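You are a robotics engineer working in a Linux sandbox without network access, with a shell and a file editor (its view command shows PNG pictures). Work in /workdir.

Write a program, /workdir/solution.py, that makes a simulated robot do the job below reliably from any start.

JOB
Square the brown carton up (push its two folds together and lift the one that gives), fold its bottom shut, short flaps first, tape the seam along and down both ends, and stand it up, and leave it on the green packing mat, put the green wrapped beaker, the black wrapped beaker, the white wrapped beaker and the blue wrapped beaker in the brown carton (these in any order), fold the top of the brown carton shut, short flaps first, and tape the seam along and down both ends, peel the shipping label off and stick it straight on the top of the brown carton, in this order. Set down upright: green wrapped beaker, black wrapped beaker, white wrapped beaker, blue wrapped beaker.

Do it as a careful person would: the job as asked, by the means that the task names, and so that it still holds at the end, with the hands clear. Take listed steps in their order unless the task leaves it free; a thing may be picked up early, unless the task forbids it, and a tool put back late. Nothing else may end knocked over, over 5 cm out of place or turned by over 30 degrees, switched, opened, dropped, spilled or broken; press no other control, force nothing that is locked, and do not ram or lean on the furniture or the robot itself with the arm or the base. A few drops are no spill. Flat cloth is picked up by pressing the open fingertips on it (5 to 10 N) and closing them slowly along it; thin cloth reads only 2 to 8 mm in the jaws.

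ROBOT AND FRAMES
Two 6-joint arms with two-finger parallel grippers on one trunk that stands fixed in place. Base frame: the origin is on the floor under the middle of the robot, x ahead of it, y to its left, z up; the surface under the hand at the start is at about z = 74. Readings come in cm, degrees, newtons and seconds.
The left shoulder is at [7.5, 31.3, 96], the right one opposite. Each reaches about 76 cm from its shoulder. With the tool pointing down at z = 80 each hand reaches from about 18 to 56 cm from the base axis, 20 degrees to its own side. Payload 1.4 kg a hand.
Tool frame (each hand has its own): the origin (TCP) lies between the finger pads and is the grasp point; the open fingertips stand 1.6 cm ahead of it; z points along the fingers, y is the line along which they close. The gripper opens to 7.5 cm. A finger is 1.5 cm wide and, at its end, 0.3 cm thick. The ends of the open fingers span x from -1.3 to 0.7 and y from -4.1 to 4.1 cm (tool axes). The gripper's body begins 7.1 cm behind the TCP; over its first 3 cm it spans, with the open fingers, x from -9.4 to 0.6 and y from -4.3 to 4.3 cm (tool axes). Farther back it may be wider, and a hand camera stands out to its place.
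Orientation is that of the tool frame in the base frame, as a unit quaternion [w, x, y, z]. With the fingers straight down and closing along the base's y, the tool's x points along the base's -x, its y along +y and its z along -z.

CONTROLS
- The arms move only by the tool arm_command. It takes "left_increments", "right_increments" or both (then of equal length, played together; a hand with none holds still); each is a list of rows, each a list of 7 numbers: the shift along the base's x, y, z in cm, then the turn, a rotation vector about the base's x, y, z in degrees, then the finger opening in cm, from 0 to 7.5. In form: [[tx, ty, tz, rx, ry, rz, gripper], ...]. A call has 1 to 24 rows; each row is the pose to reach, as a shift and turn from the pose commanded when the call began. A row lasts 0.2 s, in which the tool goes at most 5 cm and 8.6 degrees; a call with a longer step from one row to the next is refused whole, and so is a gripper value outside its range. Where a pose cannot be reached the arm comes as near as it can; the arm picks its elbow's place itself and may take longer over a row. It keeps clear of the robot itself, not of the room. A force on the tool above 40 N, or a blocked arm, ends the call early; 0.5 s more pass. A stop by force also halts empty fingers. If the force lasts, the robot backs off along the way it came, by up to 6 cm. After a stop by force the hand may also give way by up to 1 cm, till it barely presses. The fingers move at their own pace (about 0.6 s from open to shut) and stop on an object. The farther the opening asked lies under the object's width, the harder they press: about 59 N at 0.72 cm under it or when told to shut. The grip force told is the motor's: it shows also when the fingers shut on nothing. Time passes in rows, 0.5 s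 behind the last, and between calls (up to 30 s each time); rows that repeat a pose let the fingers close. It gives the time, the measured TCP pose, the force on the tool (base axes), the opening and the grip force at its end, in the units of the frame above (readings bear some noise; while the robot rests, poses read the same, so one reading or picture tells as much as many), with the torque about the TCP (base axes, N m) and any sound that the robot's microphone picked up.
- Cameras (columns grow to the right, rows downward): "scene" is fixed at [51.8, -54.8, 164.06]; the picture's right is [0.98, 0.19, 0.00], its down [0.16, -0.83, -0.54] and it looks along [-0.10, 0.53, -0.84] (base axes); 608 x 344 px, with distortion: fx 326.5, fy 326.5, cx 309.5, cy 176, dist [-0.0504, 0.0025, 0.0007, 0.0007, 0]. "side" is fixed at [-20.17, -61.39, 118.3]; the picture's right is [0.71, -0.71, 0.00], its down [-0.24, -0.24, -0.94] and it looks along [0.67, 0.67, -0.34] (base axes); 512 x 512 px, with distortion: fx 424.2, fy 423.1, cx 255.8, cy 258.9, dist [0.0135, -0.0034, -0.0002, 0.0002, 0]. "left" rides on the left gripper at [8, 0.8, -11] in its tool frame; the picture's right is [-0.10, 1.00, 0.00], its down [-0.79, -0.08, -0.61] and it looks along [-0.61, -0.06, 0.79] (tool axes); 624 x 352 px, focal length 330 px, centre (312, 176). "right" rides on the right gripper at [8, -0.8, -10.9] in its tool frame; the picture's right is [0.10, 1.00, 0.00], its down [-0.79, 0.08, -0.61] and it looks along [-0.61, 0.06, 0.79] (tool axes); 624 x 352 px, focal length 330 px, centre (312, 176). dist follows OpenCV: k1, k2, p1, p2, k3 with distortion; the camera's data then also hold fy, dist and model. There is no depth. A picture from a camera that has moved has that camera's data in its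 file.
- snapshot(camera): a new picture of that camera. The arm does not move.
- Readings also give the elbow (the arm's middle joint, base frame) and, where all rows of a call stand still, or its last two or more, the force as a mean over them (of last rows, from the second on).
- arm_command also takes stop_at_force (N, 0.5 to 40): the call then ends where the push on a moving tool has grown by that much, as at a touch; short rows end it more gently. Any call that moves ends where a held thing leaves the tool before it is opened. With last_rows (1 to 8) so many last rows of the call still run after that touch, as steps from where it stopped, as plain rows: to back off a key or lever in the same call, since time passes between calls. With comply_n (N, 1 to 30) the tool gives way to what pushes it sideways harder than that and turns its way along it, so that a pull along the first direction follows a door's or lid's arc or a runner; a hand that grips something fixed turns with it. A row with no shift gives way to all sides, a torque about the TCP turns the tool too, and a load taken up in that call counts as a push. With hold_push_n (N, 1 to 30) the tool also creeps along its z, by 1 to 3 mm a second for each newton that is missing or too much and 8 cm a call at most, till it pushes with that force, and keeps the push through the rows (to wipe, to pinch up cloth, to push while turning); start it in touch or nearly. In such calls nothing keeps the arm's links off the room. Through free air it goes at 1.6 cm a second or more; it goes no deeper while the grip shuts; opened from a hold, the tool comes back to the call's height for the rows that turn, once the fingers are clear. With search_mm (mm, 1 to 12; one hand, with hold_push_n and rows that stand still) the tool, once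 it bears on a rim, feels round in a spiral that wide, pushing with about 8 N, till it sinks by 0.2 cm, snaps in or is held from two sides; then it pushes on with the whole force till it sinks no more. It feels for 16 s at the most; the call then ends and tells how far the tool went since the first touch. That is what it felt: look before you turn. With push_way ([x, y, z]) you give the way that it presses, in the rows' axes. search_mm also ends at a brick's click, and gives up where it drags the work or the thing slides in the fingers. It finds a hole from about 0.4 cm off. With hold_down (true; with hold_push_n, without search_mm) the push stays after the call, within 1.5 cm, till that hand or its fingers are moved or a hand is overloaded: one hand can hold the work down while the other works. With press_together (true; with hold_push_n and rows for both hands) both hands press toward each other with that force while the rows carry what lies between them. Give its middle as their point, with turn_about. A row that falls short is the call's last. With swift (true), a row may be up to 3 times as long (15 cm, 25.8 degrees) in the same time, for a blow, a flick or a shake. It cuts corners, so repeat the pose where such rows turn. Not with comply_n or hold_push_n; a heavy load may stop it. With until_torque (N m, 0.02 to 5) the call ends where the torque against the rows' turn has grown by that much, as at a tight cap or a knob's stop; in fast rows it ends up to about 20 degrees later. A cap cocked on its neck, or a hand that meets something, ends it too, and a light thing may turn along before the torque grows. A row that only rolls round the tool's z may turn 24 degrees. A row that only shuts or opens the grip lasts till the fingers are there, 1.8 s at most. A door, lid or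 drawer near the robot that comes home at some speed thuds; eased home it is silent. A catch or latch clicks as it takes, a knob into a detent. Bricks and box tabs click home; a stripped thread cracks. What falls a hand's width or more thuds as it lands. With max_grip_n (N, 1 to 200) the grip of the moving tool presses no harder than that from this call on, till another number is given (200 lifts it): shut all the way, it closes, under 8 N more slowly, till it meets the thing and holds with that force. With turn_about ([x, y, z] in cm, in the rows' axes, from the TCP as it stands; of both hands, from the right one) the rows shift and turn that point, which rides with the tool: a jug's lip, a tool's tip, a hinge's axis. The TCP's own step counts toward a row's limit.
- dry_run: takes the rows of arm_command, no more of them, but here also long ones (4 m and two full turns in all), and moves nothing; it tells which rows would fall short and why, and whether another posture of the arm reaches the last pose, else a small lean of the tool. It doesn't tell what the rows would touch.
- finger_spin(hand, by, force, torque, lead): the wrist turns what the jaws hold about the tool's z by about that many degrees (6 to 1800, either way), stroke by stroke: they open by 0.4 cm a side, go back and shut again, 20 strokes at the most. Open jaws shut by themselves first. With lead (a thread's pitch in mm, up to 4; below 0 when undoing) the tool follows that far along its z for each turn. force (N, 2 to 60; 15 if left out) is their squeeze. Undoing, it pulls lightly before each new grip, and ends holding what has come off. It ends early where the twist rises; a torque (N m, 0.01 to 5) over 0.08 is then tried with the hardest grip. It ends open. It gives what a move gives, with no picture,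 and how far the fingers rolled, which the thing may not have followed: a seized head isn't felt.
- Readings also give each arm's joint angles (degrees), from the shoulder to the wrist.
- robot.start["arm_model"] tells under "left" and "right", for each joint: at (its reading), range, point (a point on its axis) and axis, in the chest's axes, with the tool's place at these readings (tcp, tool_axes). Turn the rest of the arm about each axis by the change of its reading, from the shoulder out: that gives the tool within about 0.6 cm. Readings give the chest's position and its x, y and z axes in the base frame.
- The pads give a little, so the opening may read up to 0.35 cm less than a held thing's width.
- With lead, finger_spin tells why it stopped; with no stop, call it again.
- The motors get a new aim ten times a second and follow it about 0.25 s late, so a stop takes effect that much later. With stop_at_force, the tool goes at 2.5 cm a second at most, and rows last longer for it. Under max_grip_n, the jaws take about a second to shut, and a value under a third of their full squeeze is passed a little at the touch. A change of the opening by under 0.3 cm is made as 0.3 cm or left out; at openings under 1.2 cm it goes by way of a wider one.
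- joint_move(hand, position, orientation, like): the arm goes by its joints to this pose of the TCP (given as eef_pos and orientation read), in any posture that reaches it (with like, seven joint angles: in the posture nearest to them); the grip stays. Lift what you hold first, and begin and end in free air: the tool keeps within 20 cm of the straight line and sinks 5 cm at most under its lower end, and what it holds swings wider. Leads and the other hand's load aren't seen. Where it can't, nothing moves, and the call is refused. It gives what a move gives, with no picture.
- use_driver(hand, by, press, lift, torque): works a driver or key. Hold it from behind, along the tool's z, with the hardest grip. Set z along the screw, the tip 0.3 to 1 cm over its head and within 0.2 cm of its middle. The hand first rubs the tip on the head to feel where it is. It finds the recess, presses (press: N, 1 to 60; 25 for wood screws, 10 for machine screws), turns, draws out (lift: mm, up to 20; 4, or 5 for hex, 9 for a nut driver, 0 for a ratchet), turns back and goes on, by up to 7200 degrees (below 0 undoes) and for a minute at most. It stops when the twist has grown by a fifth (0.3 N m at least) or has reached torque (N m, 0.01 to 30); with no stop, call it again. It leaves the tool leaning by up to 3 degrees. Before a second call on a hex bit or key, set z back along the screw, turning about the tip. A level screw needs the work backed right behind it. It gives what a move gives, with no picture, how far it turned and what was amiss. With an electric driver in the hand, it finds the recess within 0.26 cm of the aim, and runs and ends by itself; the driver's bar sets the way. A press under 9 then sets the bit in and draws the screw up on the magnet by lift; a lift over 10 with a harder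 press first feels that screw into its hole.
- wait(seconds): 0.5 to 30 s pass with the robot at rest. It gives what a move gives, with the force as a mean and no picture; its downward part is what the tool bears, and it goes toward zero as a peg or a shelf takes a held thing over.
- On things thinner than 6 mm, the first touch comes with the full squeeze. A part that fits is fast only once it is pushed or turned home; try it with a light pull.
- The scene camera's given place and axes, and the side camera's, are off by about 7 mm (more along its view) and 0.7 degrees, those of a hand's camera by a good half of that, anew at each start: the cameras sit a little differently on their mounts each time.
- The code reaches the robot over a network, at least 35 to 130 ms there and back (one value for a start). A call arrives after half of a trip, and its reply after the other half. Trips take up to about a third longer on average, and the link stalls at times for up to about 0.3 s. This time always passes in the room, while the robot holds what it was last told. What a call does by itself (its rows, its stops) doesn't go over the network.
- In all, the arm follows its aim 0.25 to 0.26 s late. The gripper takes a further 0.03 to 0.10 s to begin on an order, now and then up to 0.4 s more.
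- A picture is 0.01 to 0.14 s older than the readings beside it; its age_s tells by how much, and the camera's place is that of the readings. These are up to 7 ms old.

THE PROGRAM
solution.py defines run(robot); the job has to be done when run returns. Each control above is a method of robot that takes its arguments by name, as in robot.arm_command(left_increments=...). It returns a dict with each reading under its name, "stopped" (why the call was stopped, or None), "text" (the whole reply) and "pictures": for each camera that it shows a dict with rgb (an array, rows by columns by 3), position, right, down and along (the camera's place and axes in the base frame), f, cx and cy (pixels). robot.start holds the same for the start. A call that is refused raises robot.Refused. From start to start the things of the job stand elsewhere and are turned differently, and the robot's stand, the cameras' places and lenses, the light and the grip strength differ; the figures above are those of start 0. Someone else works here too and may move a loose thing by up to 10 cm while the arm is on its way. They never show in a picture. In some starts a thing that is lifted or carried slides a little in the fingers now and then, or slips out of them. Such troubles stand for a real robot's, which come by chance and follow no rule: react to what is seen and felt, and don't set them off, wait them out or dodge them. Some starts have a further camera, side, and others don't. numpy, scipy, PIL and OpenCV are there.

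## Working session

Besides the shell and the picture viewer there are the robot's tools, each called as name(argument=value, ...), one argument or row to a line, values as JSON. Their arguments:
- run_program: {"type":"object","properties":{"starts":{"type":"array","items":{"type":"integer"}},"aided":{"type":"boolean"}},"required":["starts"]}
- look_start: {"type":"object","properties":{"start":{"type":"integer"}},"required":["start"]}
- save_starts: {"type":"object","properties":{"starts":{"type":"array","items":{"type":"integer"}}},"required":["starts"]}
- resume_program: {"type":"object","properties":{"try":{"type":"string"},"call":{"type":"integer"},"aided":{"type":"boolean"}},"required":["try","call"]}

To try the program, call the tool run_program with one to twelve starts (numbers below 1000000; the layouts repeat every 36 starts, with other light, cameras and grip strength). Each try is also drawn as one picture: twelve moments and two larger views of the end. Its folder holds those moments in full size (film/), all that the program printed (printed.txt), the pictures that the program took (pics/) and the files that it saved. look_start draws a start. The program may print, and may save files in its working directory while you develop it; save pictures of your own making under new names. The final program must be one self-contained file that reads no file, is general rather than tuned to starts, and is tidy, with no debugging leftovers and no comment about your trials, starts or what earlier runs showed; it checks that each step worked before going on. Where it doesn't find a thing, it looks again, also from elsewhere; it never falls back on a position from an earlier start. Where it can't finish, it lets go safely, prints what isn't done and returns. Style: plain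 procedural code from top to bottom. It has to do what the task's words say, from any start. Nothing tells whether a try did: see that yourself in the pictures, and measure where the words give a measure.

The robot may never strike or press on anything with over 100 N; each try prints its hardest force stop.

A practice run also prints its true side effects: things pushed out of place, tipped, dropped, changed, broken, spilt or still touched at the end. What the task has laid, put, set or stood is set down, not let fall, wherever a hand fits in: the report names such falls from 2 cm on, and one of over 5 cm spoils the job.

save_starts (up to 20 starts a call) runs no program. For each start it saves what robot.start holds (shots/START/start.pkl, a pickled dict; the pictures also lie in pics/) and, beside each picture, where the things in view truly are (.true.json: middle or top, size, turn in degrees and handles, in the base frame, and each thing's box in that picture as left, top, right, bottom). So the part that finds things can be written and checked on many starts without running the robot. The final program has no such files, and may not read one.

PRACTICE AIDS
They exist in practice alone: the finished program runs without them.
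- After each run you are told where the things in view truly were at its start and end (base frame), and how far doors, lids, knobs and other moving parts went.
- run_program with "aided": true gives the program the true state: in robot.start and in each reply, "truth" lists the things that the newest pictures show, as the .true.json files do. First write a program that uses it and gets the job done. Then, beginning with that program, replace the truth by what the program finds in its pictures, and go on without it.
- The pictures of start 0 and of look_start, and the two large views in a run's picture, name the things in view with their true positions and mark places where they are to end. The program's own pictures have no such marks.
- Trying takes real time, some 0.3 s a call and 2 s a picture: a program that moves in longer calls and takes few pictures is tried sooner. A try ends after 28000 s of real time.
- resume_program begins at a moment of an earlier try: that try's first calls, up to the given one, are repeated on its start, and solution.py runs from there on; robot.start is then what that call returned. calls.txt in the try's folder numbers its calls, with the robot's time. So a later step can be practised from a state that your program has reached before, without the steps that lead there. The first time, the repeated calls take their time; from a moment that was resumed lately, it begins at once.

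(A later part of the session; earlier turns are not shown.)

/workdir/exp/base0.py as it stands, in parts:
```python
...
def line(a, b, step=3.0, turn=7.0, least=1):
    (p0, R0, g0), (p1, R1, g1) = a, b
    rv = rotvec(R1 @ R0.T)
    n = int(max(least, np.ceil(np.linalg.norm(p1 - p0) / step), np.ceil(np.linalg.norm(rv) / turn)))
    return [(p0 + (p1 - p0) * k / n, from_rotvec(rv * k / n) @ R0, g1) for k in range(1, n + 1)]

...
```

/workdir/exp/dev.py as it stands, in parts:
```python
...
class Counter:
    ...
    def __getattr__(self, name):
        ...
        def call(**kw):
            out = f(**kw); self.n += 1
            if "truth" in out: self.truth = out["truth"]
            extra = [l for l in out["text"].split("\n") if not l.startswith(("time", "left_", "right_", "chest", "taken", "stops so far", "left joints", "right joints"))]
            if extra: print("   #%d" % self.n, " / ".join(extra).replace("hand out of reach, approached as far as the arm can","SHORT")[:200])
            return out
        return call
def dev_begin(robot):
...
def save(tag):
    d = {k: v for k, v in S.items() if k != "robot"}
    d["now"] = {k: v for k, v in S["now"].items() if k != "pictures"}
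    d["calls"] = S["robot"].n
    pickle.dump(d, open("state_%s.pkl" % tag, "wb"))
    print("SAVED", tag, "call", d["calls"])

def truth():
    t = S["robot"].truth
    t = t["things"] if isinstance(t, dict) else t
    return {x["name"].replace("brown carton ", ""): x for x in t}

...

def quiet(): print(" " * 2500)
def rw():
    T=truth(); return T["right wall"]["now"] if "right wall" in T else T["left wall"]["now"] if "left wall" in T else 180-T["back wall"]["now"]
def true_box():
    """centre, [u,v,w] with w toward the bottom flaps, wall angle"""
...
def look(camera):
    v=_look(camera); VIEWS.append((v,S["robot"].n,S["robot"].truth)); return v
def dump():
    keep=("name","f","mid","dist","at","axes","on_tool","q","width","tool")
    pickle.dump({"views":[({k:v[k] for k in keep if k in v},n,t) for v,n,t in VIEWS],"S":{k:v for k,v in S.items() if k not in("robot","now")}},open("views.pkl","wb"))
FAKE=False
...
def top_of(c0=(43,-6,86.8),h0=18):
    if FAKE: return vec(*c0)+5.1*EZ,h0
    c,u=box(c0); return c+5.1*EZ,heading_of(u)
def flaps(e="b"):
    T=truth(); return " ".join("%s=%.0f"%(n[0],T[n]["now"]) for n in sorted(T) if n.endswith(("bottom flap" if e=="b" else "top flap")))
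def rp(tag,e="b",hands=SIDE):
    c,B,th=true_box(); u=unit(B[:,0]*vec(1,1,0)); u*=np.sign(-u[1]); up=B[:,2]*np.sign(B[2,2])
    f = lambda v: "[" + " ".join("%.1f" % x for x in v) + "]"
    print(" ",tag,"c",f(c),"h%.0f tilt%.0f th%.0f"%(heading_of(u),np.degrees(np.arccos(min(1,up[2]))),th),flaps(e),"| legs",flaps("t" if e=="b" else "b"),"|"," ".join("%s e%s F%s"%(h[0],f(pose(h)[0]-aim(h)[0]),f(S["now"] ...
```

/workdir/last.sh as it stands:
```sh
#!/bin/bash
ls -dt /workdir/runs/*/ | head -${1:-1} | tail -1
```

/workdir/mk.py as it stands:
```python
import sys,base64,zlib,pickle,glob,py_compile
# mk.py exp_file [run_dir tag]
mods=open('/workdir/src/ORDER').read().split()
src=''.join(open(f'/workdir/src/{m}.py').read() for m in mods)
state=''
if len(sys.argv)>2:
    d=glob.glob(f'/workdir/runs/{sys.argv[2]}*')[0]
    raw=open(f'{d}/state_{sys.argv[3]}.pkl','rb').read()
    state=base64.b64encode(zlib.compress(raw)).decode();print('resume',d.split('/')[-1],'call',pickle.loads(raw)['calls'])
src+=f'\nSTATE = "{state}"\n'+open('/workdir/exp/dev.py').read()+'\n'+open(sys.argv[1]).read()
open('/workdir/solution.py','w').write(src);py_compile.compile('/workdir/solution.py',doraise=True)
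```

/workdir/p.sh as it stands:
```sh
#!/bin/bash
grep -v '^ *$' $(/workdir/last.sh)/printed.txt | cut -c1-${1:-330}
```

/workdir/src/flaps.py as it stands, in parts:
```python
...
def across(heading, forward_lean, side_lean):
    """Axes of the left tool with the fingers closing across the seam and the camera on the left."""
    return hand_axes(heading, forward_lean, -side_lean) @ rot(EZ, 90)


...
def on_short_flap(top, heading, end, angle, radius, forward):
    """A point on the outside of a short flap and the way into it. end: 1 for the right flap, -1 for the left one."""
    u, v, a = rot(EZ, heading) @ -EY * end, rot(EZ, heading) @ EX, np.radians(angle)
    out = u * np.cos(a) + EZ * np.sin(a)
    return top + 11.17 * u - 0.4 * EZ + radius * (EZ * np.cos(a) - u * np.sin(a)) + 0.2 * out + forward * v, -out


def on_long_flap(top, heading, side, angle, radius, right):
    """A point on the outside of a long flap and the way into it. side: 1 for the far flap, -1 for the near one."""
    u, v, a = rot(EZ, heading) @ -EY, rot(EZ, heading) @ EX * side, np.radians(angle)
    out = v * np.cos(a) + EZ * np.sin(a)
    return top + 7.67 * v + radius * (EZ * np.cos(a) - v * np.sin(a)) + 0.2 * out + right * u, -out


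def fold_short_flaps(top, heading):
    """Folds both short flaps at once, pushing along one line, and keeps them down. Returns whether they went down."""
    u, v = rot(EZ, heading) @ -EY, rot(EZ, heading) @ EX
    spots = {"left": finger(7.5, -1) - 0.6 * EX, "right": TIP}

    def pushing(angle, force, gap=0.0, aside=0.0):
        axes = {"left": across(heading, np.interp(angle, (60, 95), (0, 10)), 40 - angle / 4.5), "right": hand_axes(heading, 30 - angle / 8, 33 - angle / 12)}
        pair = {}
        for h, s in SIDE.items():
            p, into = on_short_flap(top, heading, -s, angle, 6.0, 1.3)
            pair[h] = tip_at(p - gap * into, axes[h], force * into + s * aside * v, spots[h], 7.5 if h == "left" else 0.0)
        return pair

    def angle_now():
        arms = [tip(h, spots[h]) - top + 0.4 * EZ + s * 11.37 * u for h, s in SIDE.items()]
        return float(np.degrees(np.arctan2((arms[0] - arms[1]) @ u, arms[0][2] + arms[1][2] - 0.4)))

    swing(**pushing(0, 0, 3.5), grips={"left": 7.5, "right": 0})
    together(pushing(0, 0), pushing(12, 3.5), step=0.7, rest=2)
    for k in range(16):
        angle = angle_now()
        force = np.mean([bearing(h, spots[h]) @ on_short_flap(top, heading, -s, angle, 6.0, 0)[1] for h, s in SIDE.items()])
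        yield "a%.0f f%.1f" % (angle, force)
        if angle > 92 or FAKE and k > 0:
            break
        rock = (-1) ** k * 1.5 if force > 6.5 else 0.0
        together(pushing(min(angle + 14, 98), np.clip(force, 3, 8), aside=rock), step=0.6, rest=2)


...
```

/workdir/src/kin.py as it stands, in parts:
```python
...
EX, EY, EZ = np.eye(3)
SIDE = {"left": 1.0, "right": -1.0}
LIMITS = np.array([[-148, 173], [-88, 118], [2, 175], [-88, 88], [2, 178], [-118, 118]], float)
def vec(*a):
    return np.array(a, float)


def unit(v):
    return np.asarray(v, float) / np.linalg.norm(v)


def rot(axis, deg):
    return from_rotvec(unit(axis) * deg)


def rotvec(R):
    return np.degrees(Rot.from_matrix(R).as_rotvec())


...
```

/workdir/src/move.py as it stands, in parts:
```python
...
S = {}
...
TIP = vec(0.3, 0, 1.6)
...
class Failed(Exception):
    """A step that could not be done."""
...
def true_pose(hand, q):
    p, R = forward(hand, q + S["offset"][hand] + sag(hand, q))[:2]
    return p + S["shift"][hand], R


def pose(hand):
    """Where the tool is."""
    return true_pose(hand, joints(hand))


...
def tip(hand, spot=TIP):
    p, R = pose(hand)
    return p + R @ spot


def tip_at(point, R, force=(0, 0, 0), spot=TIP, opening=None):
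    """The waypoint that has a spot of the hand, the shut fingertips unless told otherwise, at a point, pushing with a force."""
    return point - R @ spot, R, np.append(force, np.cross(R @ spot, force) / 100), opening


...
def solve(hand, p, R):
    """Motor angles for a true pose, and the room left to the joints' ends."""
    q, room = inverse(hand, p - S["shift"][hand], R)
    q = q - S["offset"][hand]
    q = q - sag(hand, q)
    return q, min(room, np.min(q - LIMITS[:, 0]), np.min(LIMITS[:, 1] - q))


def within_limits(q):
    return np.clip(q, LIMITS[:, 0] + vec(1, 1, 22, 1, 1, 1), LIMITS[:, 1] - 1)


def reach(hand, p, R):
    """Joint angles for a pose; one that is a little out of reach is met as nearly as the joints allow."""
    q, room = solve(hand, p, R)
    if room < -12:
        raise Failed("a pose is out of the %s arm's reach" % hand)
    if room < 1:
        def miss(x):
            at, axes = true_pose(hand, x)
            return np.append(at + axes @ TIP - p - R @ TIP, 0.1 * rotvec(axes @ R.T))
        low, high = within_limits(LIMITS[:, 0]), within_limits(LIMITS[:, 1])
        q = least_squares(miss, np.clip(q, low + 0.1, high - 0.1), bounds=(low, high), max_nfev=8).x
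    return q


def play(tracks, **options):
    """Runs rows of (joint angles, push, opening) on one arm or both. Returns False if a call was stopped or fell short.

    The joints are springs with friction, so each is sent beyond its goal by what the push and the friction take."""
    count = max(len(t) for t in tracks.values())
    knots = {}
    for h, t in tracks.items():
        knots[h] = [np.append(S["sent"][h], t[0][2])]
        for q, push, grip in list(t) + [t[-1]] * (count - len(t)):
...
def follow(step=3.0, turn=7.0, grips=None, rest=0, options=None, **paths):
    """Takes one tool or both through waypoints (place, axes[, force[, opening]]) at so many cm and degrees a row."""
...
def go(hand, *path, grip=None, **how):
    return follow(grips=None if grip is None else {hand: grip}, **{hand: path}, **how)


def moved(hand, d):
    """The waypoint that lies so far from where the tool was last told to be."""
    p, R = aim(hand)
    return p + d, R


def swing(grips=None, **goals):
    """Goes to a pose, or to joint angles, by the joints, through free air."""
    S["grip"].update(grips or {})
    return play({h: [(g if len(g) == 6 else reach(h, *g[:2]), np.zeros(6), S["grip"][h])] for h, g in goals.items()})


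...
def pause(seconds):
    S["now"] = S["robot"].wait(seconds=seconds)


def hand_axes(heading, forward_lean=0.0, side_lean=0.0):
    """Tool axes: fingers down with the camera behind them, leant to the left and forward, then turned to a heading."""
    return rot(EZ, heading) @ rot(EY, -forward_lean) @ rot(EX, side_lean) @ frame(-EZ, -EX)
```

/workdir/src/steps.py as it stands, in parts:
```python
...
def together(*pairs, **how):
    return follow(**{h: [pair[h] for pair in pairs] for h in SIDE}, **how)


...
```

View /workdir/start0/pics/000_side.png

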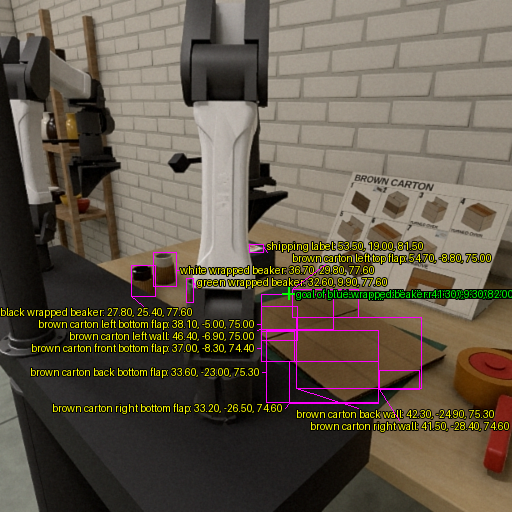

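```bash
cd /workdir && cp src/flaps.py tmp/flaps_old.py && python3 - <<'E'
s=open('src/flaps.py').read()
s=s[:s.index("def fold_short_flaps")]
s+='''def on_short_flaps(top, heading, angles, gap=0.0, force=4.0, aside=0.0):
    """Waypoints for both hands' shut fingertips on the short flaps, pushing along one line."""
    pair = {}
    for (h, s), a in zip(SIDE.items(), np.broadcast_to(angles, 2)):
        p, into = on_short_flap(top, heading, -s, a, 5.5, 0)
        push = force * min(1, a / 30) * into + s * aside * rot(EZ, heading) @ EX
        pair[h] = tip_at(p - gap * into, hand_axes(heading, 18, -s * (35 - a / 8)), push)
    return pair


def on_long_flaps(top, heading, angles, gap=0.0, force=7.0):
    """Waypoints for the left hand's shut fingertips on the far flap and the right hand's on the near one."""
    pair = {}
    for (h, s), a in zip(SIDE.items(), np.broadcast_to(angles, 2)):
        p, into = on_long_flap(top, heading, s, a, 5.7, 0)
        R = hand_axes(heading, 2 + a / 10, -38) if h == "left" else hand_axes(heading, 38 - a / 5, 32)
        pair[h] = tip_at(p - gap * into, R, force * min(1, a / 25) * into, vec(-0.3 + s, 0, 1.6))
    return pair


def straddling(top, heading, angle, gap=0.0, force=12.0, right=-5.0):
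    """The waypoint for the left hand with a fingertip on each long flap."""
    a = np.radians(angle)
    half = min(3.6, 7.67 - 5.3 * np.sin(a))
    p = top + right * rot(EZ, heading) @ -EY + ((7.67 - half) / np.tan(a) + 0.2 / np.sin(a) + gap) * EZ
    return tip_at(p, across(heading, 0, 25), -force * EZ, vec(-1.0, 0, 1.6), 2 * half)
'''
open('src/flaps.py','w').write(s)
E
cat > exp/e14.py <<'E'
def run(robot):
    dev_begin(robot)
    look("scene")
    top,h=top_of((41,-8,86.8))
    sf=lambda *a,**k: on_short_flaps(top,h,*a,**k)
    lf=lambda *a,**k: on_long_flaps(top,h,*a,**k)
    swing(**sf(0,3),grips={"left":0,"right":0})
    together(*[sf(a) for a in range(0,136,15)],step=1,rest=2); rp("135")
    for hold in (1,1,2):
        for _ in range(hold): pause(30)
        together(*[sf(a,force=0) for a in (120,105,90,75,60)],step=1.5,rest=2); rp("free")
        if hold==2: break
        together(*[sf(a) for a in range(75,136,15)],step=1,rest=2)
    save("shorts")
    pause(20); rp("later")
    follow(left=[moved("left",6*EZ)],right=[moved("right",6*EZ)])
    together(lf(0,2.5) if False else {k:(w[0]+3.5*EZ,w[1]) for k,w in lf(0,2.5).items()},lf(0,2.5)); look("scene"); rp("ready")
    for arc in ((0,10,20),(30,45),(60,75,90)):
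        together(*[lf(a) for a in arc],step=0.7,rest=2); rp("long %d"%arc[-1])
    look("scene")
    pause(30)
    together(*[lf(a,force=0) for a in (75,60,45,30)],step=1.5,rest=2); rp("free")
    follow(left=[moved("left",5*EZ)],right=[moved("right",5*EZ),moved("right",vec(-3,-15,8))])
    save("longs")
    top,h=top_of((41,-8,86.8))
    sd=lambda *a,**k: straddling(top,h,*a,**k)
    go("left",sd(50,4,0)); rp("above")
    go("left",sd(50,0,0),sd(60,0,5),sd(75,0,9),sd(90,0,13),step=0.7,rest=2); look("scene"); look("left"); rp("held")
    save("held")
    quiet()
E
python3 mk.py exp/e14.py 034 yawed && python3 fake.py | tail -5
```

```text
resume 034_start1 call 84
   LOW ROOM call 1 right 1 [ -1.  40.  54.  87.  52. -24.]
fake ok
```

resume_program(
  try="034_start1",
  call=84,
  aided=true,
)

```text
start 1: the program ran to its end; ended at 401 s after 27 calls; force stops 0; side effects: carton left bottom is still touched; picture: runs/040_start1/film.png
truly, at the start (base frame, cm): brown carton middle [45.6, -1.2, 74.4], turned -87.0 degrees; green packing mat top [42.5, -5.0, 74.2], turned -90.0 degrees; green wrapped beaker middle [39.5, 22.9, 77.6], turned 113.0 degrees; brown carton inside top [41.1, -1.4, 82.0], turned -87.0 degrees; black wrapped beaker middle [30.7, 34.4, 77.6], turned -84.0 degrees; white wrapped beaker middle [49.7, 40.9, 77.6], turned -169.0 degrees; blue wrapped beaker middle [38.9, 33.4, 77.6], turned 131.0 degrees; shipping label middle [60.2, 26.6, 81.5], turned -99.0 degrees; brown carton left bottom flap middle [37.0, 2.0, 75.0], turned to 0.0 degrees (shut 90.0, open 0.0); brown carton front bottom flap middle [36.7, -1.6, 74.4], turned to 0.0 degrees (shut 90.0, open 0.0); brown carton left wall middle [45.4,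 2.3, 75.0], turned to 2.0 degrees (shut 90.0, open 0.0); brown carton back bottom flap middle [37.4, -16.5, 75.3], turned to 0.0 degrees (shut 90.0, open 0.0); brown carton back wall middle [46.3, -16.1, 75.3], turned to 178.0 degrees (shut 90.0, open 0.0); brown carton left top flap middle [53.9, 2.7, 75.0], turned to 0.0 degrees (shut 90.0, open 0.0); brown carton front top flap middle [54.5, -0.8, 74.4], turned to 0.0 degrees (shut 90.0, open 0.0); brown carton right wall middle [46.5, -19.7, 74.6], turned to 2.0 degrees (shut 90.0, open 0.0)
truly, at the end (base frame, cm): brown carton middle [23.7, -10.4, 86.9], turned -60.0 degrees; green wrapped beaker middle [39.5, 22.9, 77.6], turned 113.0 degrees; brown carton inside top [30.0, -6.4, 91.6], turned -60.0 degrees; black wrapped beaker middle [30.7, 34.4, 77.6], turned -84.0 degrees; white wrapped beaker middle [49.7, 40.9, 77.6], turned -169.0 degrees; blue wrapped beaker middle [38.9, 33.4, 77.6], turned 131.0 degrees; shipping label middle [60.2, 26.6, 81.5], turned -99.0 degrees; brown carton left bottom flap middle [26.2, 0.2, 89.0], turned to 126.8 degrees (shut 90.0, open 0.0); brown carton left wall middle [24.9, 2.8, 86.4], turned to 87.4 degrees (shut 90.0, open 0.0); brown carton back wall middle [37.3, -3.3, 87.6], turned to 92.6 degrees (shut 90.0, open 0.0); brown carton back bottom flap middle [36.6, -2.9, 96.4], turned to -0.2 degrees (shut 90.0, open 0.0); brown carton front bottom flap middle [23.0, -10.1, 95.7], turned to -1.4 degrees (shut 90.0, open 0.0); brown carton right bottom flap middle [34.0, -13.0, 92.7], turned to 86.6 degrees (shut 90.0, open 0.0); brown carton left top flap middle [25.6, 2.4, 78.0], turned to 1.1 degrees (shut 90.0, open 0.0); brown carton back top flap middle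 [37.9, -3.7, 78.7], turned to 1.2 degrees (shut 90.0, open 0.0); brown carton front top flap middle [24.4, -10.8, 78.0], turned to 1.0 degrees (shut 90.0, open 0.0)
truly, parts that move: brown carton left bottom flap turns from 90 (shut) to 0 (open) degrees: 0 at the start, 0 to 143.8 on the way, 126.8 at the end; brown carton front bottom flap turns from 90 (shut) to 0 (open) degrees: 0 at the start, -1.6 to 0.1 on the way, -1.4 at the end; brown carton left wall turns from 90 (shut) to 0 (open) degrees: 2 at the start, 2 to 87.5 on the way, 87.4 at the end; brown carton back bottom flap turns from 90 (shut) to 0 (open) degrees: 0 at the start, -1.5 to 1.1 on the way, -0.2 at the end; brown carton back wall turns from 90 (shut) to 0 (open) degrees: 178 at the start, 92.5 to 178 on the way, 92.6 at the end; brown carton left top flap turns from 90 (shut) to 0 (open) degrees: 0 at the start, 0 to 1.1 on the way, 1.1 at the end; brown carton front top flap turns from 90 (shut) to 0 (open) degrees: 0 at the start, 0 to 8 on the way, 1 at the end; brown carton right wall turns from 90 (shut) to 0 (open) degrees: 2 at the start, 2 to 87.5 on the way, 87.5 at the end
```

```bash
cd /workdir && ./p.sh
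```

```text
  135 c [41.6 -7.7 86.8] h19 tilt0 th88 b=-2 f=-2 l=137 r=134 | legs f=0 l=-0 r=-0 | l e[0.6 -0.1 -0.0] F[0.0 -1.3 2.5] r e[0.5 -0.4 -0.1] F[0.0 1.5 3.5]
  free c [41.5 -7.7 86.8] h19 tilt0 th88 b=-2 f=-2 l=85 r=83 | legs f=1 l=-0 r=-0 | l e[-0.0 0.1 -0.2] F[1.6 -0.8 0.0] r e[-0.1 -0.1 0.2] F[-1.1 0.7 0.1]
  free c [41.5 -7.7 86.8] h19 tilt0 th88 b=-2 f=-1 l=87 r=85 | legs f=1 l=-0 r=-0 | l e[0.1 0.0 -0.2] F[1.7 -0.7 0.4] r e[0.0 0.2 0.2] F[-2.3 0.6 -0.3]
  free c [41.6 -7.7 86.8] h19 tilt0 th87 b=-1 f=-1 l=87 r=87 | legs f=1 l=-0 r=-0 | l e[-0.1 -0.1 -0.3] F[0.5 -1.0 0.0] r e[-0.1 0.3 -0.2] F[-0.3 -0.3 -0.6]
SAVED shorts call 96
  later c [41.6 -7.7 86.8] h19 tilt0 th87 b=-1 f=-1 l=87 r=87 | legs f=1 l=-0 r=-0 | l e[-0.1 -0.0 -0.3] F[1.5 -1.2 0.1] r e[-0.1 0.3 -0.1] F[-1.2 1.0 -0.5]
  ready c [38.2 -8.9 88.4] h18 tilt14 th87 b=-1 f=-2 l=87 r=87 | legs b=2 f=1 | l e[0.0 0.0 -0.8] F[2.2 -1.2 0.3] r e[0.1 0.0 0.2] F[-1.2 0.3 0.9]
  long 20 c [38.2 -8.9 88.4] h18 tilt14 th87 b=-1 f=-2 l=87 r=87 | legs b=1 f=1 | l e[-2.3 -1.3 -1.0] F[1.6 -1.7 0.6] r e[1.1 -0.4 -0.1] F[-1.7 -0.5 -1.2]
  long 45 c [37.3 -9.2 88.1] h18 tilt14 th87 b=-1 f=-2 l=87 r=87 | legs b=1 f=8 | l e[-1.2 -1.1 -1.1] F[3.5 0.3 2.3] r e[0.9 -0.8 -1.3] F[-0.9 0.3 -0.3]
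  long 90 c [34.7 -9.3 86.8] h39 tilt0 th88 b=1 f=-1 l=87 r=87 | legs b=1 f=2 r=-0 | l e[-0.2 1.5 -2.7] F[3.4 0.6 3.3] r e[-0.1 -1.0 -1.4] F[-3.6 -1.6 2.7]
  free c [34.7 -9.3 86.8] h39 tilt0 th87 b=0 f=-1 l=87 r=87 | legs b=1 f=2 | l e[0.1 0.0 0.1] F[-2.5 0.7 -0.8] r e[0.0 0.0 -0.2] F[1.2 0.0 0.0]
SAVED longs call 107
  above c [34.7 -9.3 86.8] h39 tilt0 th88 b=1 f=-1 l=87 r=87 | legs f=2 l=-0 | l e[-0.0 -0.0 -0.1] F[-0.1 -0.2 0.5] r e[-0.1 -0.2 -0.3] F[-0.7 0.7 -0.7]
  held c [30.5 -6.9 87.2] h30 tilt5 th87 b=-0 f=-1 l=127 r=87 | legs b=1 f=1 l=1 | l e[-1.2 1.4 -3.8] F[0.5 -1.3 0.8] r e[-0.1 -0.2 -0.2] F[-0.5 -0.1 -1.1]
SAVED held call 111
```

View /workdir/runs/040_start1/film.png

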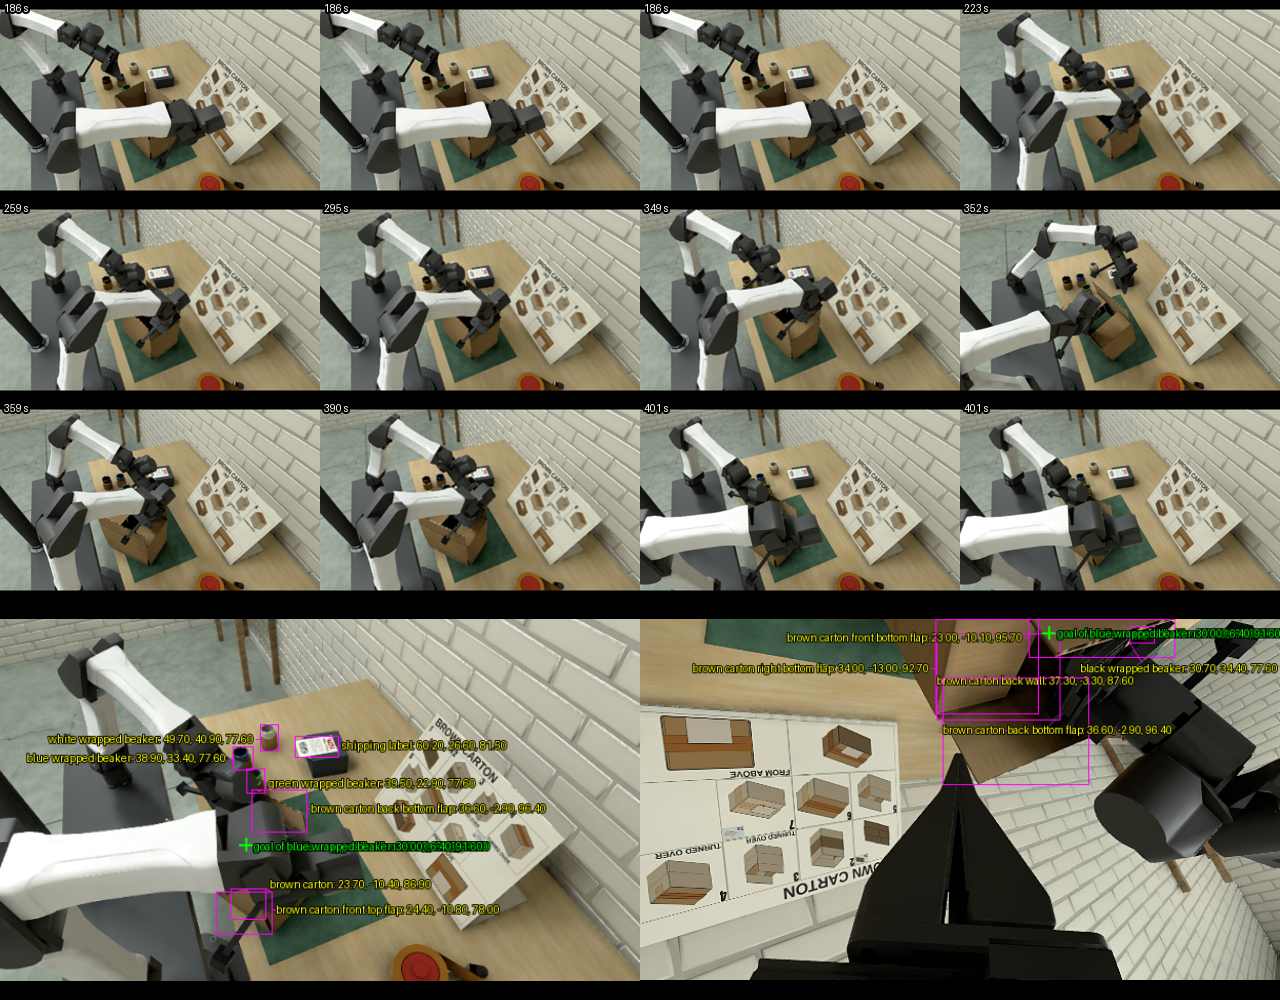

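```bash
cd /workdir && cat >> src/flaps.py <<'E'


def raised(pair, by):
    return {h: (w[0] + by * EZ, w[1]) for h, w in pair.items()}
E
cat > exp/e14.py <<'E'
def run(robot):
    dev_begin(robot)
    look("scene")
    top,h=top_of((41,-8,86.8))
    lf=lambda *a,**k: on_long_flaps(top,h,*a,**k)
    together(raised(on_short_flaps(top,h,45),7.5),raised(lf(0,2.5),6),lf(0,2.5)); look("scene"); rp("ready")
    for arc in ((0,10,20),(30,45),(60,75,90)):
        together(*[lf(a) for a in arc],step=0.7,rest=2); rp("long %d"%arc[-1])
    look("scene")
    pause(30)
    together(*[lf(a,force=0) for a in (75,60,45,30)],step=1.5,rest=2); rp("free")
    follow(left=[moved("left",5*EZ)],right=[moved("right",5*EZ),moved("right",vec(-3,-15,8))])
    save("longs")
    top,h=top_of((41,-8,86.8))
    sd=lambda *a,**k: straddling(top,h,*a,**k)
    go("left",sd(50,4,0)); rp("above")
    go("left",sd(50,0,0),sd(60,0,5),sd(75,0,9),sd(90,0,13),step=0.7,rest=2); look("scene"); look("left"); rp("held")
    save("held")
    quiet()
E
python3 mk.py exp/e14.py 040 shorts && python3 fake.py | tail -5
```

```text
resume 040_start1 call 96Traceback (most recent call last):
  File "/workdir/fake.py", line 29, in <module>
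    G['FAKE']=True;G['run'](Fake());print('fake ok')
                   ~~~~~~~~^^^^^^^^
  File "solution.py", line 853, in run
    together(raised(on_short_flaps(top,h,45),7.5),raised(lf(0,2.5),6),lf(0,2.5)); look("scene"); rp("ready")
    ~~~~~~~~^^^^^^^^^^^^^^^^^^^^^^^^^^^^^^^^^^^^^^^^^^^^^^^^^^^^^^^^^^^^^^^^^^^^
  File "solution.py", line 648, in together
    return follow(**{h: [pair[h] for pair in pairs] for h in SIDE}, **how)
  File "solution.py", line 270, in follow
    tracks[h].append((reach(h, p, from_rotvec(spins[h] * t) @ last[h][1]), push, grip))
                      ~~~~~^^^^^^^^^^^^^^^^^^^^^^^^^^^^^^^^^^^^^^^^^^^^^^
  File "solution.py", line 202, in reach
    raise Failed("a pose is out of the %s arm's reach" % hand)
Failed: a pose is out of the left arm's reach
```

```bash
cd /workdir && python3 - <<'E'
s=open('src/move.py').read()
a=s.index("def reach(");b=s.index("def play(")
s=s[:a]+'''def reach(hand, p, R):
    """Joint angles for a pose. Where that is out of reach, the hand leans as little as it takes to bring its fingertips there."""
    q, room = solve(hand, p, R)
    if room < 2:
        def miss(x):
            at, axes = true_pose(hand, x)
            return np.append(at + axes @ TIP - p - R @ TIP, 0.03 * rotvec(axes @ R.T))
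        low, high = within_limits(LIMITS[:, 0]) + vec(1, 1, 3, 1, 1, 1), within_limits(LIMITS[:, 1]) - 1
        fit = least_squares(miss, np.clip(q, low + 0.1, high - 0.1), bounds=(low, high), x_scale=10, max_nfev=20, xtol=1e-4)
        if np.linalg.norm(fit.fun[:3]) > 1 or np.linalg.norm(fit.fun[3:]) > 0.03 * 45:
            raise Failed("a pose is out of the %s arm's reach" % hand)
        q = fit.x
    return q


'''+s[b:]
open('src/move.py','w').write(s)
E
cat fake.py; python3 mk.py exp/e14.py 040 shorts && python3 fake.py | tail -8
```

```text
# runs solution.py against a robot that just follows the rows (checks reach and crashes only)
import sys,pickle,glob,os,numpy as np
os.chdir('/workdir/tmp')
G={};exec(compile(open('/workdir/solution.py').read(),'solution.py','exec'),G)
import base64,zlib
S0=pickle.loads(zlib.decompress(base64.b64decode(G['STATE'])))
shot=pickle.load(open('/workdir/shots/1/start.pkl','rb'))
class Fake:
    Refused=Exception
    def __init__(s):
        s.now=dict(S0['now']);s.now['text']='time';s.now['pictures']=shot['pictures'];s.now['stopped']=None
        s.q={h:S0.get('sent',S0.get('aim'))[h].copy() for h in G['SIDE']};s.start=dict(s.now);s.n=0
    def arm_command(s,**kw):
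        s.n+=1
        for h in G['SIDE']:
            rows=kw.get(h+'_increments')
            if not rows: continue
            p0,R0=G['forward'](h,s.q[h])[:2];low=(99,0)
            for r in rows:
                p=p0+r[:3];R=G['from_rotvec'](r[3:6])@R0
                q,room=G['inverse'](h,p,R);low=min(low,(room,q),key=lambda x:x[0])
            s.q[h]=q
            if low[0]<1.5: print('   LOW ROOM call',s.n,h,round(low[0]),low[1].round())
            s.now=dict(s.now);s.now[h+'_joint angles']=list(np.insert(s.q[h],2,0));s.now[h+'_eef_pos']=list(p);s.now[h+'_orientation']=G['to_quat'](R);s.now[h+'_width']=r[6]
        return s.now
    def snapshot(s,camera): return s.now
    def wait(s,seconds): return s.now
G['rp']=G['st']=G['rep']=G['quiet']=G['save']=G['dump']=G['print']=lambda *a,**k:None
G['FAKE']=True;G['run'](Fake());print('fake ok')
resume 040_start1 call 96
   LOW ROOM call 1 left 1 [26. 50. 27. 68. 62. 54.]
fake ok
```

resume_program(
  try="040_start1",
  call=96,
  aided=true,
)

```text
start 1: the program ran to its end; ended at 380 s after 14 calls; force stops 0; side effects: carton left bottom is still touched; picture: runs/041_start1/film.png
truly, at the start (base frame, cm): brown carton middle [45.6, -1.2, 74.4], turned -87.0 degrees; green packing mat top [42.5, -5.0, 74.2], turned -90.0 degrees; green wrapped beaker middle [39.5, 22.9, 77.6], turned 113.0 degrees; brown carton inside top [41.1, -1.4, 82.0], turned -87.0 degrees; black wrapped beaker middle [30.7, 34.4, 77.6], turned -84.0 degrees; white wrapped beaker middle [49.7, 40.9, 77.6], turned -169.0 degrees; blue wrapped beaker middle [38.9, 33.4, 77.6], turned 131.0 degrees; shipping label middle [60.2, 26.6, 81.5], turned -99.0 degrees; brown carton left bottom flap middle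 [37.0, 2.0, 75.0], turned to 0.0 degrees (shut 90.0, open 0.0); brown carton front bottom flap middle [36.7, -1.6, 74.4], turned to 0.0 degrees (shut 90.0, open 0.0); brown carton left wall middle [45.4, 2.3, 75.0], turned to 2.0 degrees (shut 90.0, open 0.0); brown carton back bottom flap middle [37.4, -16.5, 75.3], turned to 0.0 degrees (shut 90.0, open 0.0); brown carton back wall middle [46.3, -16.1, 75.3], turned to 178.0 degrees (shut 90.0, open 0.0); brown carton left top flap middle [53.9, 2.7, 75.0], turned to 0.0 degrees (shut 90.0, open 0.0); brown carton front top flap middle [54.5, -0.8, 74.4], turned to 0.0 degrees (shut 90.0, open 0.0); brown carton right wall middle [46.5, -19.7, 74.6], turned to 2.0 degrees (shut 90.0, open 0.0)
truly, at the end (base frame, cm): brown carton middle [32.2, -6.8, 89.2], turned -69.0 degrees; green wrapped beaker middle [39.5, 22.9, 77.6], turned 113.0 degrees; brown carton inside top [39.0, -3.0, 93.5], turned -69.0 degrees; black wrapped beaker middle [30.7, 34.4, 77.6], turned -84.0 degrees; white wrapped beaker middle [49.7, 40.9, 77.6], turned -169.0 degrees; blue wrapped beaker middle [38.9, 33.4, 77.6], turned 131.0 degrees; shipping label middle [60.2, 26.6, 81.5], turned -99.0 degrees; brown carton left bottom flap middle [36.4, 3.6, 89.2], turned to 129.3 degrees (shut 90.0, open 0.0); brown carton left wall middle [35.6, 5.8, 86.3], turned to 87.9 degrees (shut 90.0, open 0.0); brown carton back wall middle [46.7, -1.8, 89.2], turned to 92.1 degrees (shut 90.0, open 0.0); brown carton front bottom flap middle [32.5, -4.2, 97.6], turned to 17.6 degrees (shut 90.0, open 0.0); brown carton left top flap middle [36.4, 3.6, 78.1], turned to -0.0 degrees (shut 90.0, open 0.0); brown carton back bottom flap middle [45.1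, 0.0, 97.7], turned to 14.6 degrees (shut 90.0, open 0.0); brown carton right bottom flap middle [41.7, -9.7, 95.9], turned to 86.7 degrees (shut 90.0, open 0.0); brown carton front top flap middle [33.1, -9.0, 80.7], turned to 2.3 degrees (shut 90.0, open 0.0); brown carton back top flap middle [47.4, -4.1, 80.7], turned to 1.4 degrees (shut 90.0, open 0.0)
truly, parts that move: brown carton left bottom flap turns from 90 (shut) to 0 (open) degrees: 0 at the start, 0 to 143.8 on the way, 129.3 at the end; brown carton front bottom flap turns from 90 (shut) to 0 (open) degrees: 0 at the start, -1.5 to 40.7 on the way, 17.6 at the end; brown carton left wall turns from 90 (shut) to 0 (open) degrees: 2 at the start, 2 to 88 on the way, 87.9 at the end; brown carton back bottom flap turns from 90 (shut) to 0 (open) degrees: 0 at the start, -1.5 to 31.7 on the way, 14.6 at the end; brown carton back wall turns from 90 (shut) to 0 (open) degrees: 178 at the start, 92 to 178 on the way, 92.1 at the end; brown carton left top flap turns from 90 (shut) to 0 (open) degrees: 0 at the start, 0 to 0 on the way, -0 at the end; brown carton front top flap turns from 90 (shut) to 0 (open) degrees: 0 at the start, -8.2 to 2.3 on the way, 2.3 at the end; brown carton right wall turns from 90 (shut) to 0 (open) degrees: 2 at the start, 2 to 88 on the way, 87.9 at the end
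```

```bash
cd /workdir && ./p.sh
```

```text
  ready c [41.6 -7.7 86.8] h19 tilt0 th87 b=-1 f=-1 l=87 r=87 | legs b=2 f=1 | l e[0.1 -0.2 -0.9] F[3.6 -1.5 0.7] r e[0.0 0.3 0.1] F[0.5 -0.5 0.1]
  long 20 c [40.9 -8.0 86.8] h19 tilt0 th88 b=10 f=13 l=87 r=87 | legs b=1 f=2 | l e[0.6 -0.3 -0.2] F[5.9 2.1 1.7] r e[-0.6 -0.4 -0.4] F[-5.6 -1.1 0.5]
  long 45 c [41.0 -8.0 86.8] h19 tilt0 th88 b=15 f=26 l=88 r=87 | legs b=2 f=1 | l e[2.2 0.1 0.3] F[5.2 4.7 3.9] r e[-2.1 -0.6 -1.0] F[-6.9 -3.1 4.5]
  long 90 c [42.2 -7.6 86.8] h19 tilt0 th88 b=32 f=40 l=88 r=88 | legs b=11 f=-8 | l e[4.5 0.7 1.9] F[4.4 0.5 6.8] r e[-3.2 -0.5 0.8] F[-7.9 -4.3 14.2]
  free c [41.0 -7.9 86.9] h19 tilt0 th88 b=19 f=23 l=87 r=87 | legs b=1 f=0 r=-0 | l e[0.6 0.3 0.3] F[-1.4 1.4 -0.9] r e[-0.7 0.4 0.0] F[0.5 -0.3 0.4]
SAVED longs call 106
  above c [41.1 -7.8 86.8] h19 tilt0 th88 b=16 f=22 l=87 r=87 | legs b=1 f=0 l=-0 | l e[0.1 -0.0 -0.2] F[0.3 -1.7 1.0] r e[-0.2 0.0 -0.2] F[-1.7 0.8 -1.0]
  held c [39.4 -4.3 89.2] h21 tilt15 th88 b=15 f=18 l=129 r=87 | legs b=1 f=2 l=-0 | l e[-1.1 1.5 -4.2] F[0.0 -1.3 1.4] r e[-0.2 0.0 -0.2] F[-0.4 0.2 -0.3]
SAVED held call 110
```

```bash
cd /workdir && cat >> exp/dev.py <<'E'
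def on_flap(name,p):
    """radius and stand-off of a point on a flap"""
    x=truth()[name]; piv=np.array(x["pivot"]); d=np.array(x["centre"])-piv
    c,B,th=true_box(); ax=B[:,0] if name.startswith(("front","back")) else B[:,1]
    d=unit(d-ax*(d@ax)); n=np.cross(ax,d); n*=np.sign(n@(piv-c))
    return "r%.1f o%.1f"%((p-piv)@d,(p-piv)@n)
E
cat > exp/e15.py <<'E'
def run(robot):
    dev_begin(robot)
    look("scene")
    top,h=top_of((41,-8,86.8))
    u,v=rot(EZ,h)@-EY,rot(EZ,h)@EX
    def lf(a,f,gap=0):
        pair={}
        for k,s in SIDE.items():
            p,into=on_long_flap(top,h,s,a,6.3,0)
            R = hand_axes(h, 2 + a / 10, -38) if k == "left" else hand_axes(h, 38 - a / 5, 32)
            pair[k]=tip_at(p-gap*into,R,f*into,vec(-0.3+s,0,1.6))
        return pair
    def now():
        d=[tip(k,vec(-0.3+s,0,1.6))-top-s*7.87*v for k,s in SIDE.items()]
        return np.degrees(np.arctan2((d[1]-d[0])@v,d[0][2]+d[1][2]))
    together(raised(on_short_flaps(top,h,45),7.5),raised(lf(0,0,2.5),5.5),lf(0,0,2.5))
    together(lf(0,0),lf(10,5),step=0.7,rest=2)
    f=7
    for k in range(14):
        a=now()
        if not FAKE: print("a%.0f f%.0f"%(a,f),on_flap("back bottom flap",tip("left",vec(.7,0,1.6))),on_flap("front bottom flap",tip("right",vec(-1.3,0,1.6))),end=""); rp("")
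        if a>85 or FAKE and k: break
        if k: f=np.clip(f+(goal-a)/6,4,14)
        goal=min(a+12,90)
        together(lf(goal,f),step=0.7,rest=2)
    look("scene")
    pause(30); rp("held")
    together(*[lf(a,0) for a in (75,60,45,30)],step=1.5,rest=2); rp("free")
    follow(left=[moved("left",5*EZ)],right=[moved("right",5*EZ),moved("right",vec(-3,-15,8))])
    save("longs")
    quiet()
E
python3 mk.py exp/e15.py 040 shorts && python3 fake.py | tail -8
```

```text
resume 040_start1 call 96
   LOW ROOM call 1 left 1 [26. 50. 27. 68. 62. 54.]
fake ok
```

resume_program(
  try="040_start1",
  call=96,
  aided=true,
)

```text
start 1: the program ran to its end; ended at 388 s after 21 calls; force stops 0; side effects: none; picture: runs/042_start1/film.png
truly, at the start (base frame, cm): brown carton middle [45.6, -1.2, 74.4], turned -87.0 degrees; green packing mat top [42.5, -5.0, 74.2], turned -90.0 degrees; green wrapped beaker middle [39.5, 22.9, 77.6], turned 113.0 degrees; brown carton inside top [41.1, -1.4, 82.0], turned -87.0 degrees; black wrapped beaker middle [30.7, 34.4, 77.6], turned -84.0 degrees; white wrapped beaker middle [49.7, 40.9, 77.6], turned -169.0 degrees; blue wrapped beaker middle [38.9, 33.4, 77.6], turned 131.0 degrees; shipping label middle [60.2, 26.6, 81.5], turned -99.0 degrees; brown carton left bottom flap middle [37.0, 2.0, 75.0], turned to 0.0 degrees (shut 90.0, open 0.0); brown carton front bottom flap middle [36.7, -1.6, 74.4], turned to 0.0 degrees (shut 90.0, open 0.0); brown carton left wall middle [45.4, 2.3, 75.0], turned to 2.0 degrees (shut 90.0, open 0.0); brown carton back bottom flap middle [37.4, -16.5, 75.3], turned to 0.0 degrees (shut 90.0, open 0.0); brown carton back wall middle [46.3, -16.1, 75.3],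 turned to 178.0 degrees (shut 90.0, open 0.0); brown carton left top flap middle [53.9, 2.7, 75.0], turned to 0.0 degrees (shut 90.0, open 0.0); brown carton front top flap middle [54.5, -0.8, 74.4], turned to 0.0 degrees (shut 90.0, open 0.0); brown carton right wall middle [46.5, -19.7, 74.6], turned to 2.0 degrees (shut 90.0, open 0.0)
truly, at the end (base frame, cm): brown carton middle [40.4, -9.7, 86.8], turned -54.0 degrees; green wrapped beaker middle [39.5, 22.9, 77.6], turned 113.0 degrees; brown carton inside top [46.6, -5.2, 91.3], turned -54.0 degrees; black wrapped beaker middle [30.7, 34.4, 77.6], turned -84.0 degrees; white wrapped beaker middle [49.7, 40.9, 77.6], turned -169.0 degrees; blue wrapped beaker middle [38.9, 33.4, 77.6], turned 131.0 degrees; shipping label middle [60.2, 26.6, 81.5], turned -99.0 degrees; brown carton front bottom flap middle [41.0, -9.3, 95.7], turned to 10.6 degrees (shut 90.0, open 0.0); brown carton back bottom flap middle [51.4, -2.5, 94.9], turned to 37.1 degrees (shut 90.0, open 0.0); brown carton left bottom flap middle [42.4, 0.5, 91.7], turned to 87.2 degrees (shut 90.0, open 0.0); brown carton right bottom flap middle [51.3, -11.3, 91.6], turned to 88.3 degrees (shut 90.0, open 0.0); brown carton back wall middle [53.2, -1.2, 86.8], turned to 92.3 degrees (shut 90.0, open 0.0); brown carton left wall middle [40.3, 3.7, 86.8], turned to 87.7 degrees (shut 90.0, open 0.0); brown carton right wall middle [53.4, -14.5, 86.8], turned to 87.7 degrees (shut 90.0, open 0.0); brown carton front top flap middle [40.4, -9.7, 78.0], turned to -0.9 degrees (shut 90.0, open 0.0); brown carton back top flap middle [52.9, -1.4, 78.0], turned to 5.9 degrees (shut 90.0, open 0.0)
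truly, parts that move: brown carton left bottom flap turns from 90 (shut) to 0 (open) degrees: 0 at the start, 0 to 87.6 on the way, 87.2 at the end; brown carton front bottom flap turns from 90 (shut) to 0 (open) degrees: 0 at the start, -1.4 to 26.1 on the way, 10.6 at the end; brown carton left wall turns from 90 (shut) to 0 (open) degrees: 2 at the start, 2 to 88.1 on the way, 87.7 at the end; brown carton back bottom flap turns from 90 (shut) to 0 (open) degrees: 0 at the start, -1.4 to 67.5 on the way, 37.1 at the end; brown carton back wall turns from 90 (shut) to 0 (open) degrees: 178 at the start, 91.9 to 178 on the way, 92.3 at the end; brown carton left top flap turns from 90 (shut) to 0 (open) degrees: 0 at the start, 0 to 0.7 on the way, 0.7 at the end; brown carton front top flap turns from 90 (shut) to 0 (open) degrees: 0 at the start, -2.3 to 1.8 on the way, -0.9 at the end; brown carton right wall turns from 90 (shut) to 0 (open) degrees: 2 at the start, 2 to 88.1 on the way, 87.7 at the end
```

```bash
cd /workdir && ./p.sh
```

```text
a11 f7 r6.2 o0.3 r6.1 o-0.7   c [40.7 -7.9 86.8] h20 tilt0 th88 b=8 f=8 l=87 r=87 | legs b=1 f=2 | l e[-0.3 -0.7 -0.1] F[4.9 0.8 1.0] r e[-0.2 -0.3 -0.3] F[-4.4 -0.8 -0.1]
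a18 f7 r5.6 o0.3 r5.3 o-0.7   c [40.7 -7.9 86.8] h20 tilt0 th88 b=12 f=15 l=87 r=87 | legs b=1 f=2 | l e[0.7 -0.6 -0.4] F[6.3 2.8 1.5] r e[-1.0 -0.7 -0.8] F[-6.1 -2.0 2.0]
a22 f8 r5.5 o0.1 r4.9 o-0.7   c [40.7 -7.9 86.8] h20 tilt0 th88 b=15 f=19 l=88 r=87 | legs b=1 f=2 | l e[1.1 -0.5 -0.2] F[6.2 1.3 3.1] r e[-1.4 -0.8 -1.0] F[-7.0 -1.5 2.5]
a26 f9 r5.3 o-0.0 r4.6 o-0.8   c [40.7 -7.9 86.8] h20 tilt0 th88 b=19 f=21 l=88 r=87 | legs b=1 f=1 | l e[1.0 -0.6 -0.4] F[6.0 3.1 3.8] r e[-1.6 -0.9 -1.2] F[-6.9 -3.1 3.2]
a33 f11 r5.2 o0.2 r4.1 o-0.8   c [40.8 -7.9 86.8] h20 tilt0 th88 b=30 f=23 l=87 r=88 | legs b=2 f=1 | l e[0.8 -0.8 -0.5] F[6.1 3.8 4.2] r e[-1.8 -1.0 -1.4] F[-8.0 -2.4 3.3]
a49 f11 r5.3 o0.2 r3.5 o-0.8   c [41.2 -7.7 86.8] h20 tilt0 th88 b=54 f=26 l=87 r=89 | legs b=5 f=-2 | l e[0.1 -1.0 -1.4] F[4.1 1.2 3.6] r e[-2.0 -1.1 -1.6] F[-7.5 -1.2 3.1]
a82 f11 r9.9 o-4.2 r1.2 o-0.7   c [44.0 -6.7 87.0] h20 tilt5 th88 b=68 f=24 l=88 r=89 | legs b=17 f=-1 l=0 | l e[-2.0 -1.0 -2.9] F[2.2 -0.9 4.1] r e[-0.8 -1.1 -1.6] F[-4.9 -0.5 4.6]
a73 f7 r8.2 o-4.6 r1.4 o-0.7   c [44.7 -6.4 87.3] h20 tilt8 th88 b=58 f=24 l=87 r=89 | legs b=15 f=-1 l=1 | l e[1.1 -0.1 0.8] F[0.6 1.6 8.7] r e[-0.7 -0.5 2.1] F[-9.2 -6.4 16.9]
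a75 f10 r8.2 o-4.8 r1.5 o-0.7   c [44.6 -6.4 87.3] h20 tilt7 th88 b=59 f=24 l=87 r=89 | legs b=15 f=-1 l=1 | l e[0.7 -0.2 0.1] F[-1.9 3.0 10.1] r e[-0.8 -0.6 1.5] F[-7.3 -4.8 15.8]
a77 f12 r8.1 o-4.8 r1.1 o-0.9   c [44.6 -6.4 87.3] h20 tilt7 th88 b=59 f=24 l=87 r=89 | legs b=15 f=-1 l=1 | l e[0.9 -0.1 0.2] F[-1.8 4.8 14.0] r e[-0.8 -0.6 1.4] F[-9.8 -6.1 20.8]
a77 f13 r8.1 o-4.8 r1.0 o-0.9   c [44.6 -6.4 87.3] h20 tilt7 th88 b=58 f=24 l=87 r=89 | legs b=15 f=-1 l=1 | l e[1.0 -0.2 0.4] F[-3.0 4.4 16.1] r e[-0.8 -0.6 1.5] F[-10.1 -6.4 21.2]
a78 f14 r8.1 o-4.9 r0.9 o-0.9   c [44.6 -6.4 87.3] h20 tilt7 th88 b=58 f=24 l=88 r=89 | legs b=15 f=-1 l=1 | l e[0.9 -0.2 0.4] F[-3.6 3.7 15.8] r e[-0.8 -0.6 1.5] F[-10.6 -6.3 22.7]
a77 f14 r8.0 o-4.8 r0.9 o-0.9   c [44.6 -6.4 87.3] h20 tilt7 th88 b=58 f=24 l=88 r=89 | legs b=15 f=-1 l=1 | l e[1.0 -0.1 0.4] F[-4.7 3.6 17.5] r e[-0.8 -0.6 1.5] F[-10.7 -6.6 22.7]
a78 f14 r8.1 o-4.9 r0.9 o-0.9   c [44.6 -6.4 87.3] h20 tilt7 th88 b=58 f=24 l=88 r=89 | legs b=15 f=-1 l=1 | l e[0.9 -0.2 0.4] F[-2.7 4.1 16.3] r e[-0.8 -0.6 1.5] F[-10.4 -6.4 23.1]
  held c [44.7 -6.4 87.3] h20 tilt7 th88 b=58 f=24 l=88 r=89 | legs b=15 f=-1 l=0 | l e[1.1 -0.2 0.5] F[-2.7 4.0 16.2] r e[-0.8 -0.6 1.5] F[-9.7 -5.3 22.4]
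  free c [46.8 -5.4 86.8] h36 tilt0 th88 b=37 f=11 l=87 r=88 | legs b=6 f=-1 l=1 | l e[0.2 0.1 0.1] F[-1.4 0.4 -0.5] r e[-0.1 0.1 0.0] F[1.2 -0.8 1.7]
SAVED longs call 117
```

```bash
cd /workdir && python3 - <<'E'
s=open('exp/dev.py').read()
s=s.replace('''            if "truth" in out: self.truth = out["truth"]
''','''            if "truth" in out: self.truth = out["truth"]
            if name in ("arm_command","wait") and not out.get("stopped") and "left_ft_torque" in out:
                self.log.append({h:(S["sent"][h].copy(),S["drag"][h].copy(),np.delete(np.array(out[h+"_joint angles"],float),2),np.append(out[h+"_ft_force"],out[h+"_ft_torque"])) for h in SIDE})
''')
s=s.replace('def quiet(): print(" " * 2500)','''def quiet():
    pickle.dump(S["robot"].log,open("log.pkl","wb")); print(" " * 2500)''')
open('exp/dev.py','w').write(s)
E
cat > exp/e15.py <<'E'
def run(robot):
    dev_begin(robot)
    look("scene")
    top,h=top_of((41,-8,86.8))
    u,v=rot(EZ,h)@-EY,rot(EZ,h)@EX
    def lf(a,f,gap=0,r=6.3):
        pair={}
        for k,s in SIDE.items():
            p,into=on_long_flap(top,h,s,a,r,0)
            R = hand_axes(h, 2 + a / 10, -38) if k == "left" else hand_axes(h, 30 - a / 8, 32)
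            pair[k]=tip_at(p-gap*into,R,f*into,vec(-0.3+s,0,1.6))
        return pair
    def tell():
        if not FAKE: print(on_flap("back bottom flap",tip("left",vec(.7,0,1.6))),on_flap("front bottom flap",tip("right",vec(-1.3,0,1.6))),end=""); rp("")
    together(raised(on_short_flaps(top,h,45),7.5),raised(lf(0,0,2.5),5.5),lf(0,0,2.5))
    together(lf(0,0),lf(10,7),lf(20,11),lf(35,11),lf(50,10),step=0.8,rest=1); tell()
    together(lf(65,9),lf(80,9),lf(90,9),step=0.8,rest=1); tell()
    together(lf(90,12),step=0.8,rest=1); tell()
    together(lf(90,16),step=0.8,rest=1); tell()
    together(lf(90,10),step=0.8,rest=1); tell()
    look("scene")
    pause(30); tell()
    together(*[lf(a,0) for a in (75,60,45,30)],step=1.5,rest=2); rp("free")
    follow(left=[moved("left",5*EZ)],right=[moved("right",5*EZ),moved("right",vec(-3,-15,8))])
    save("longs")
    quiet()
E
python3 mk.py exp/e15.py 040 shorts && python3 fake.py | tail -8
```

```text
resume 040_start1 call 96
   LOW ROOM call 1 left 1 [26. 50. 27. 68. 62. 54.]
fake ok
```

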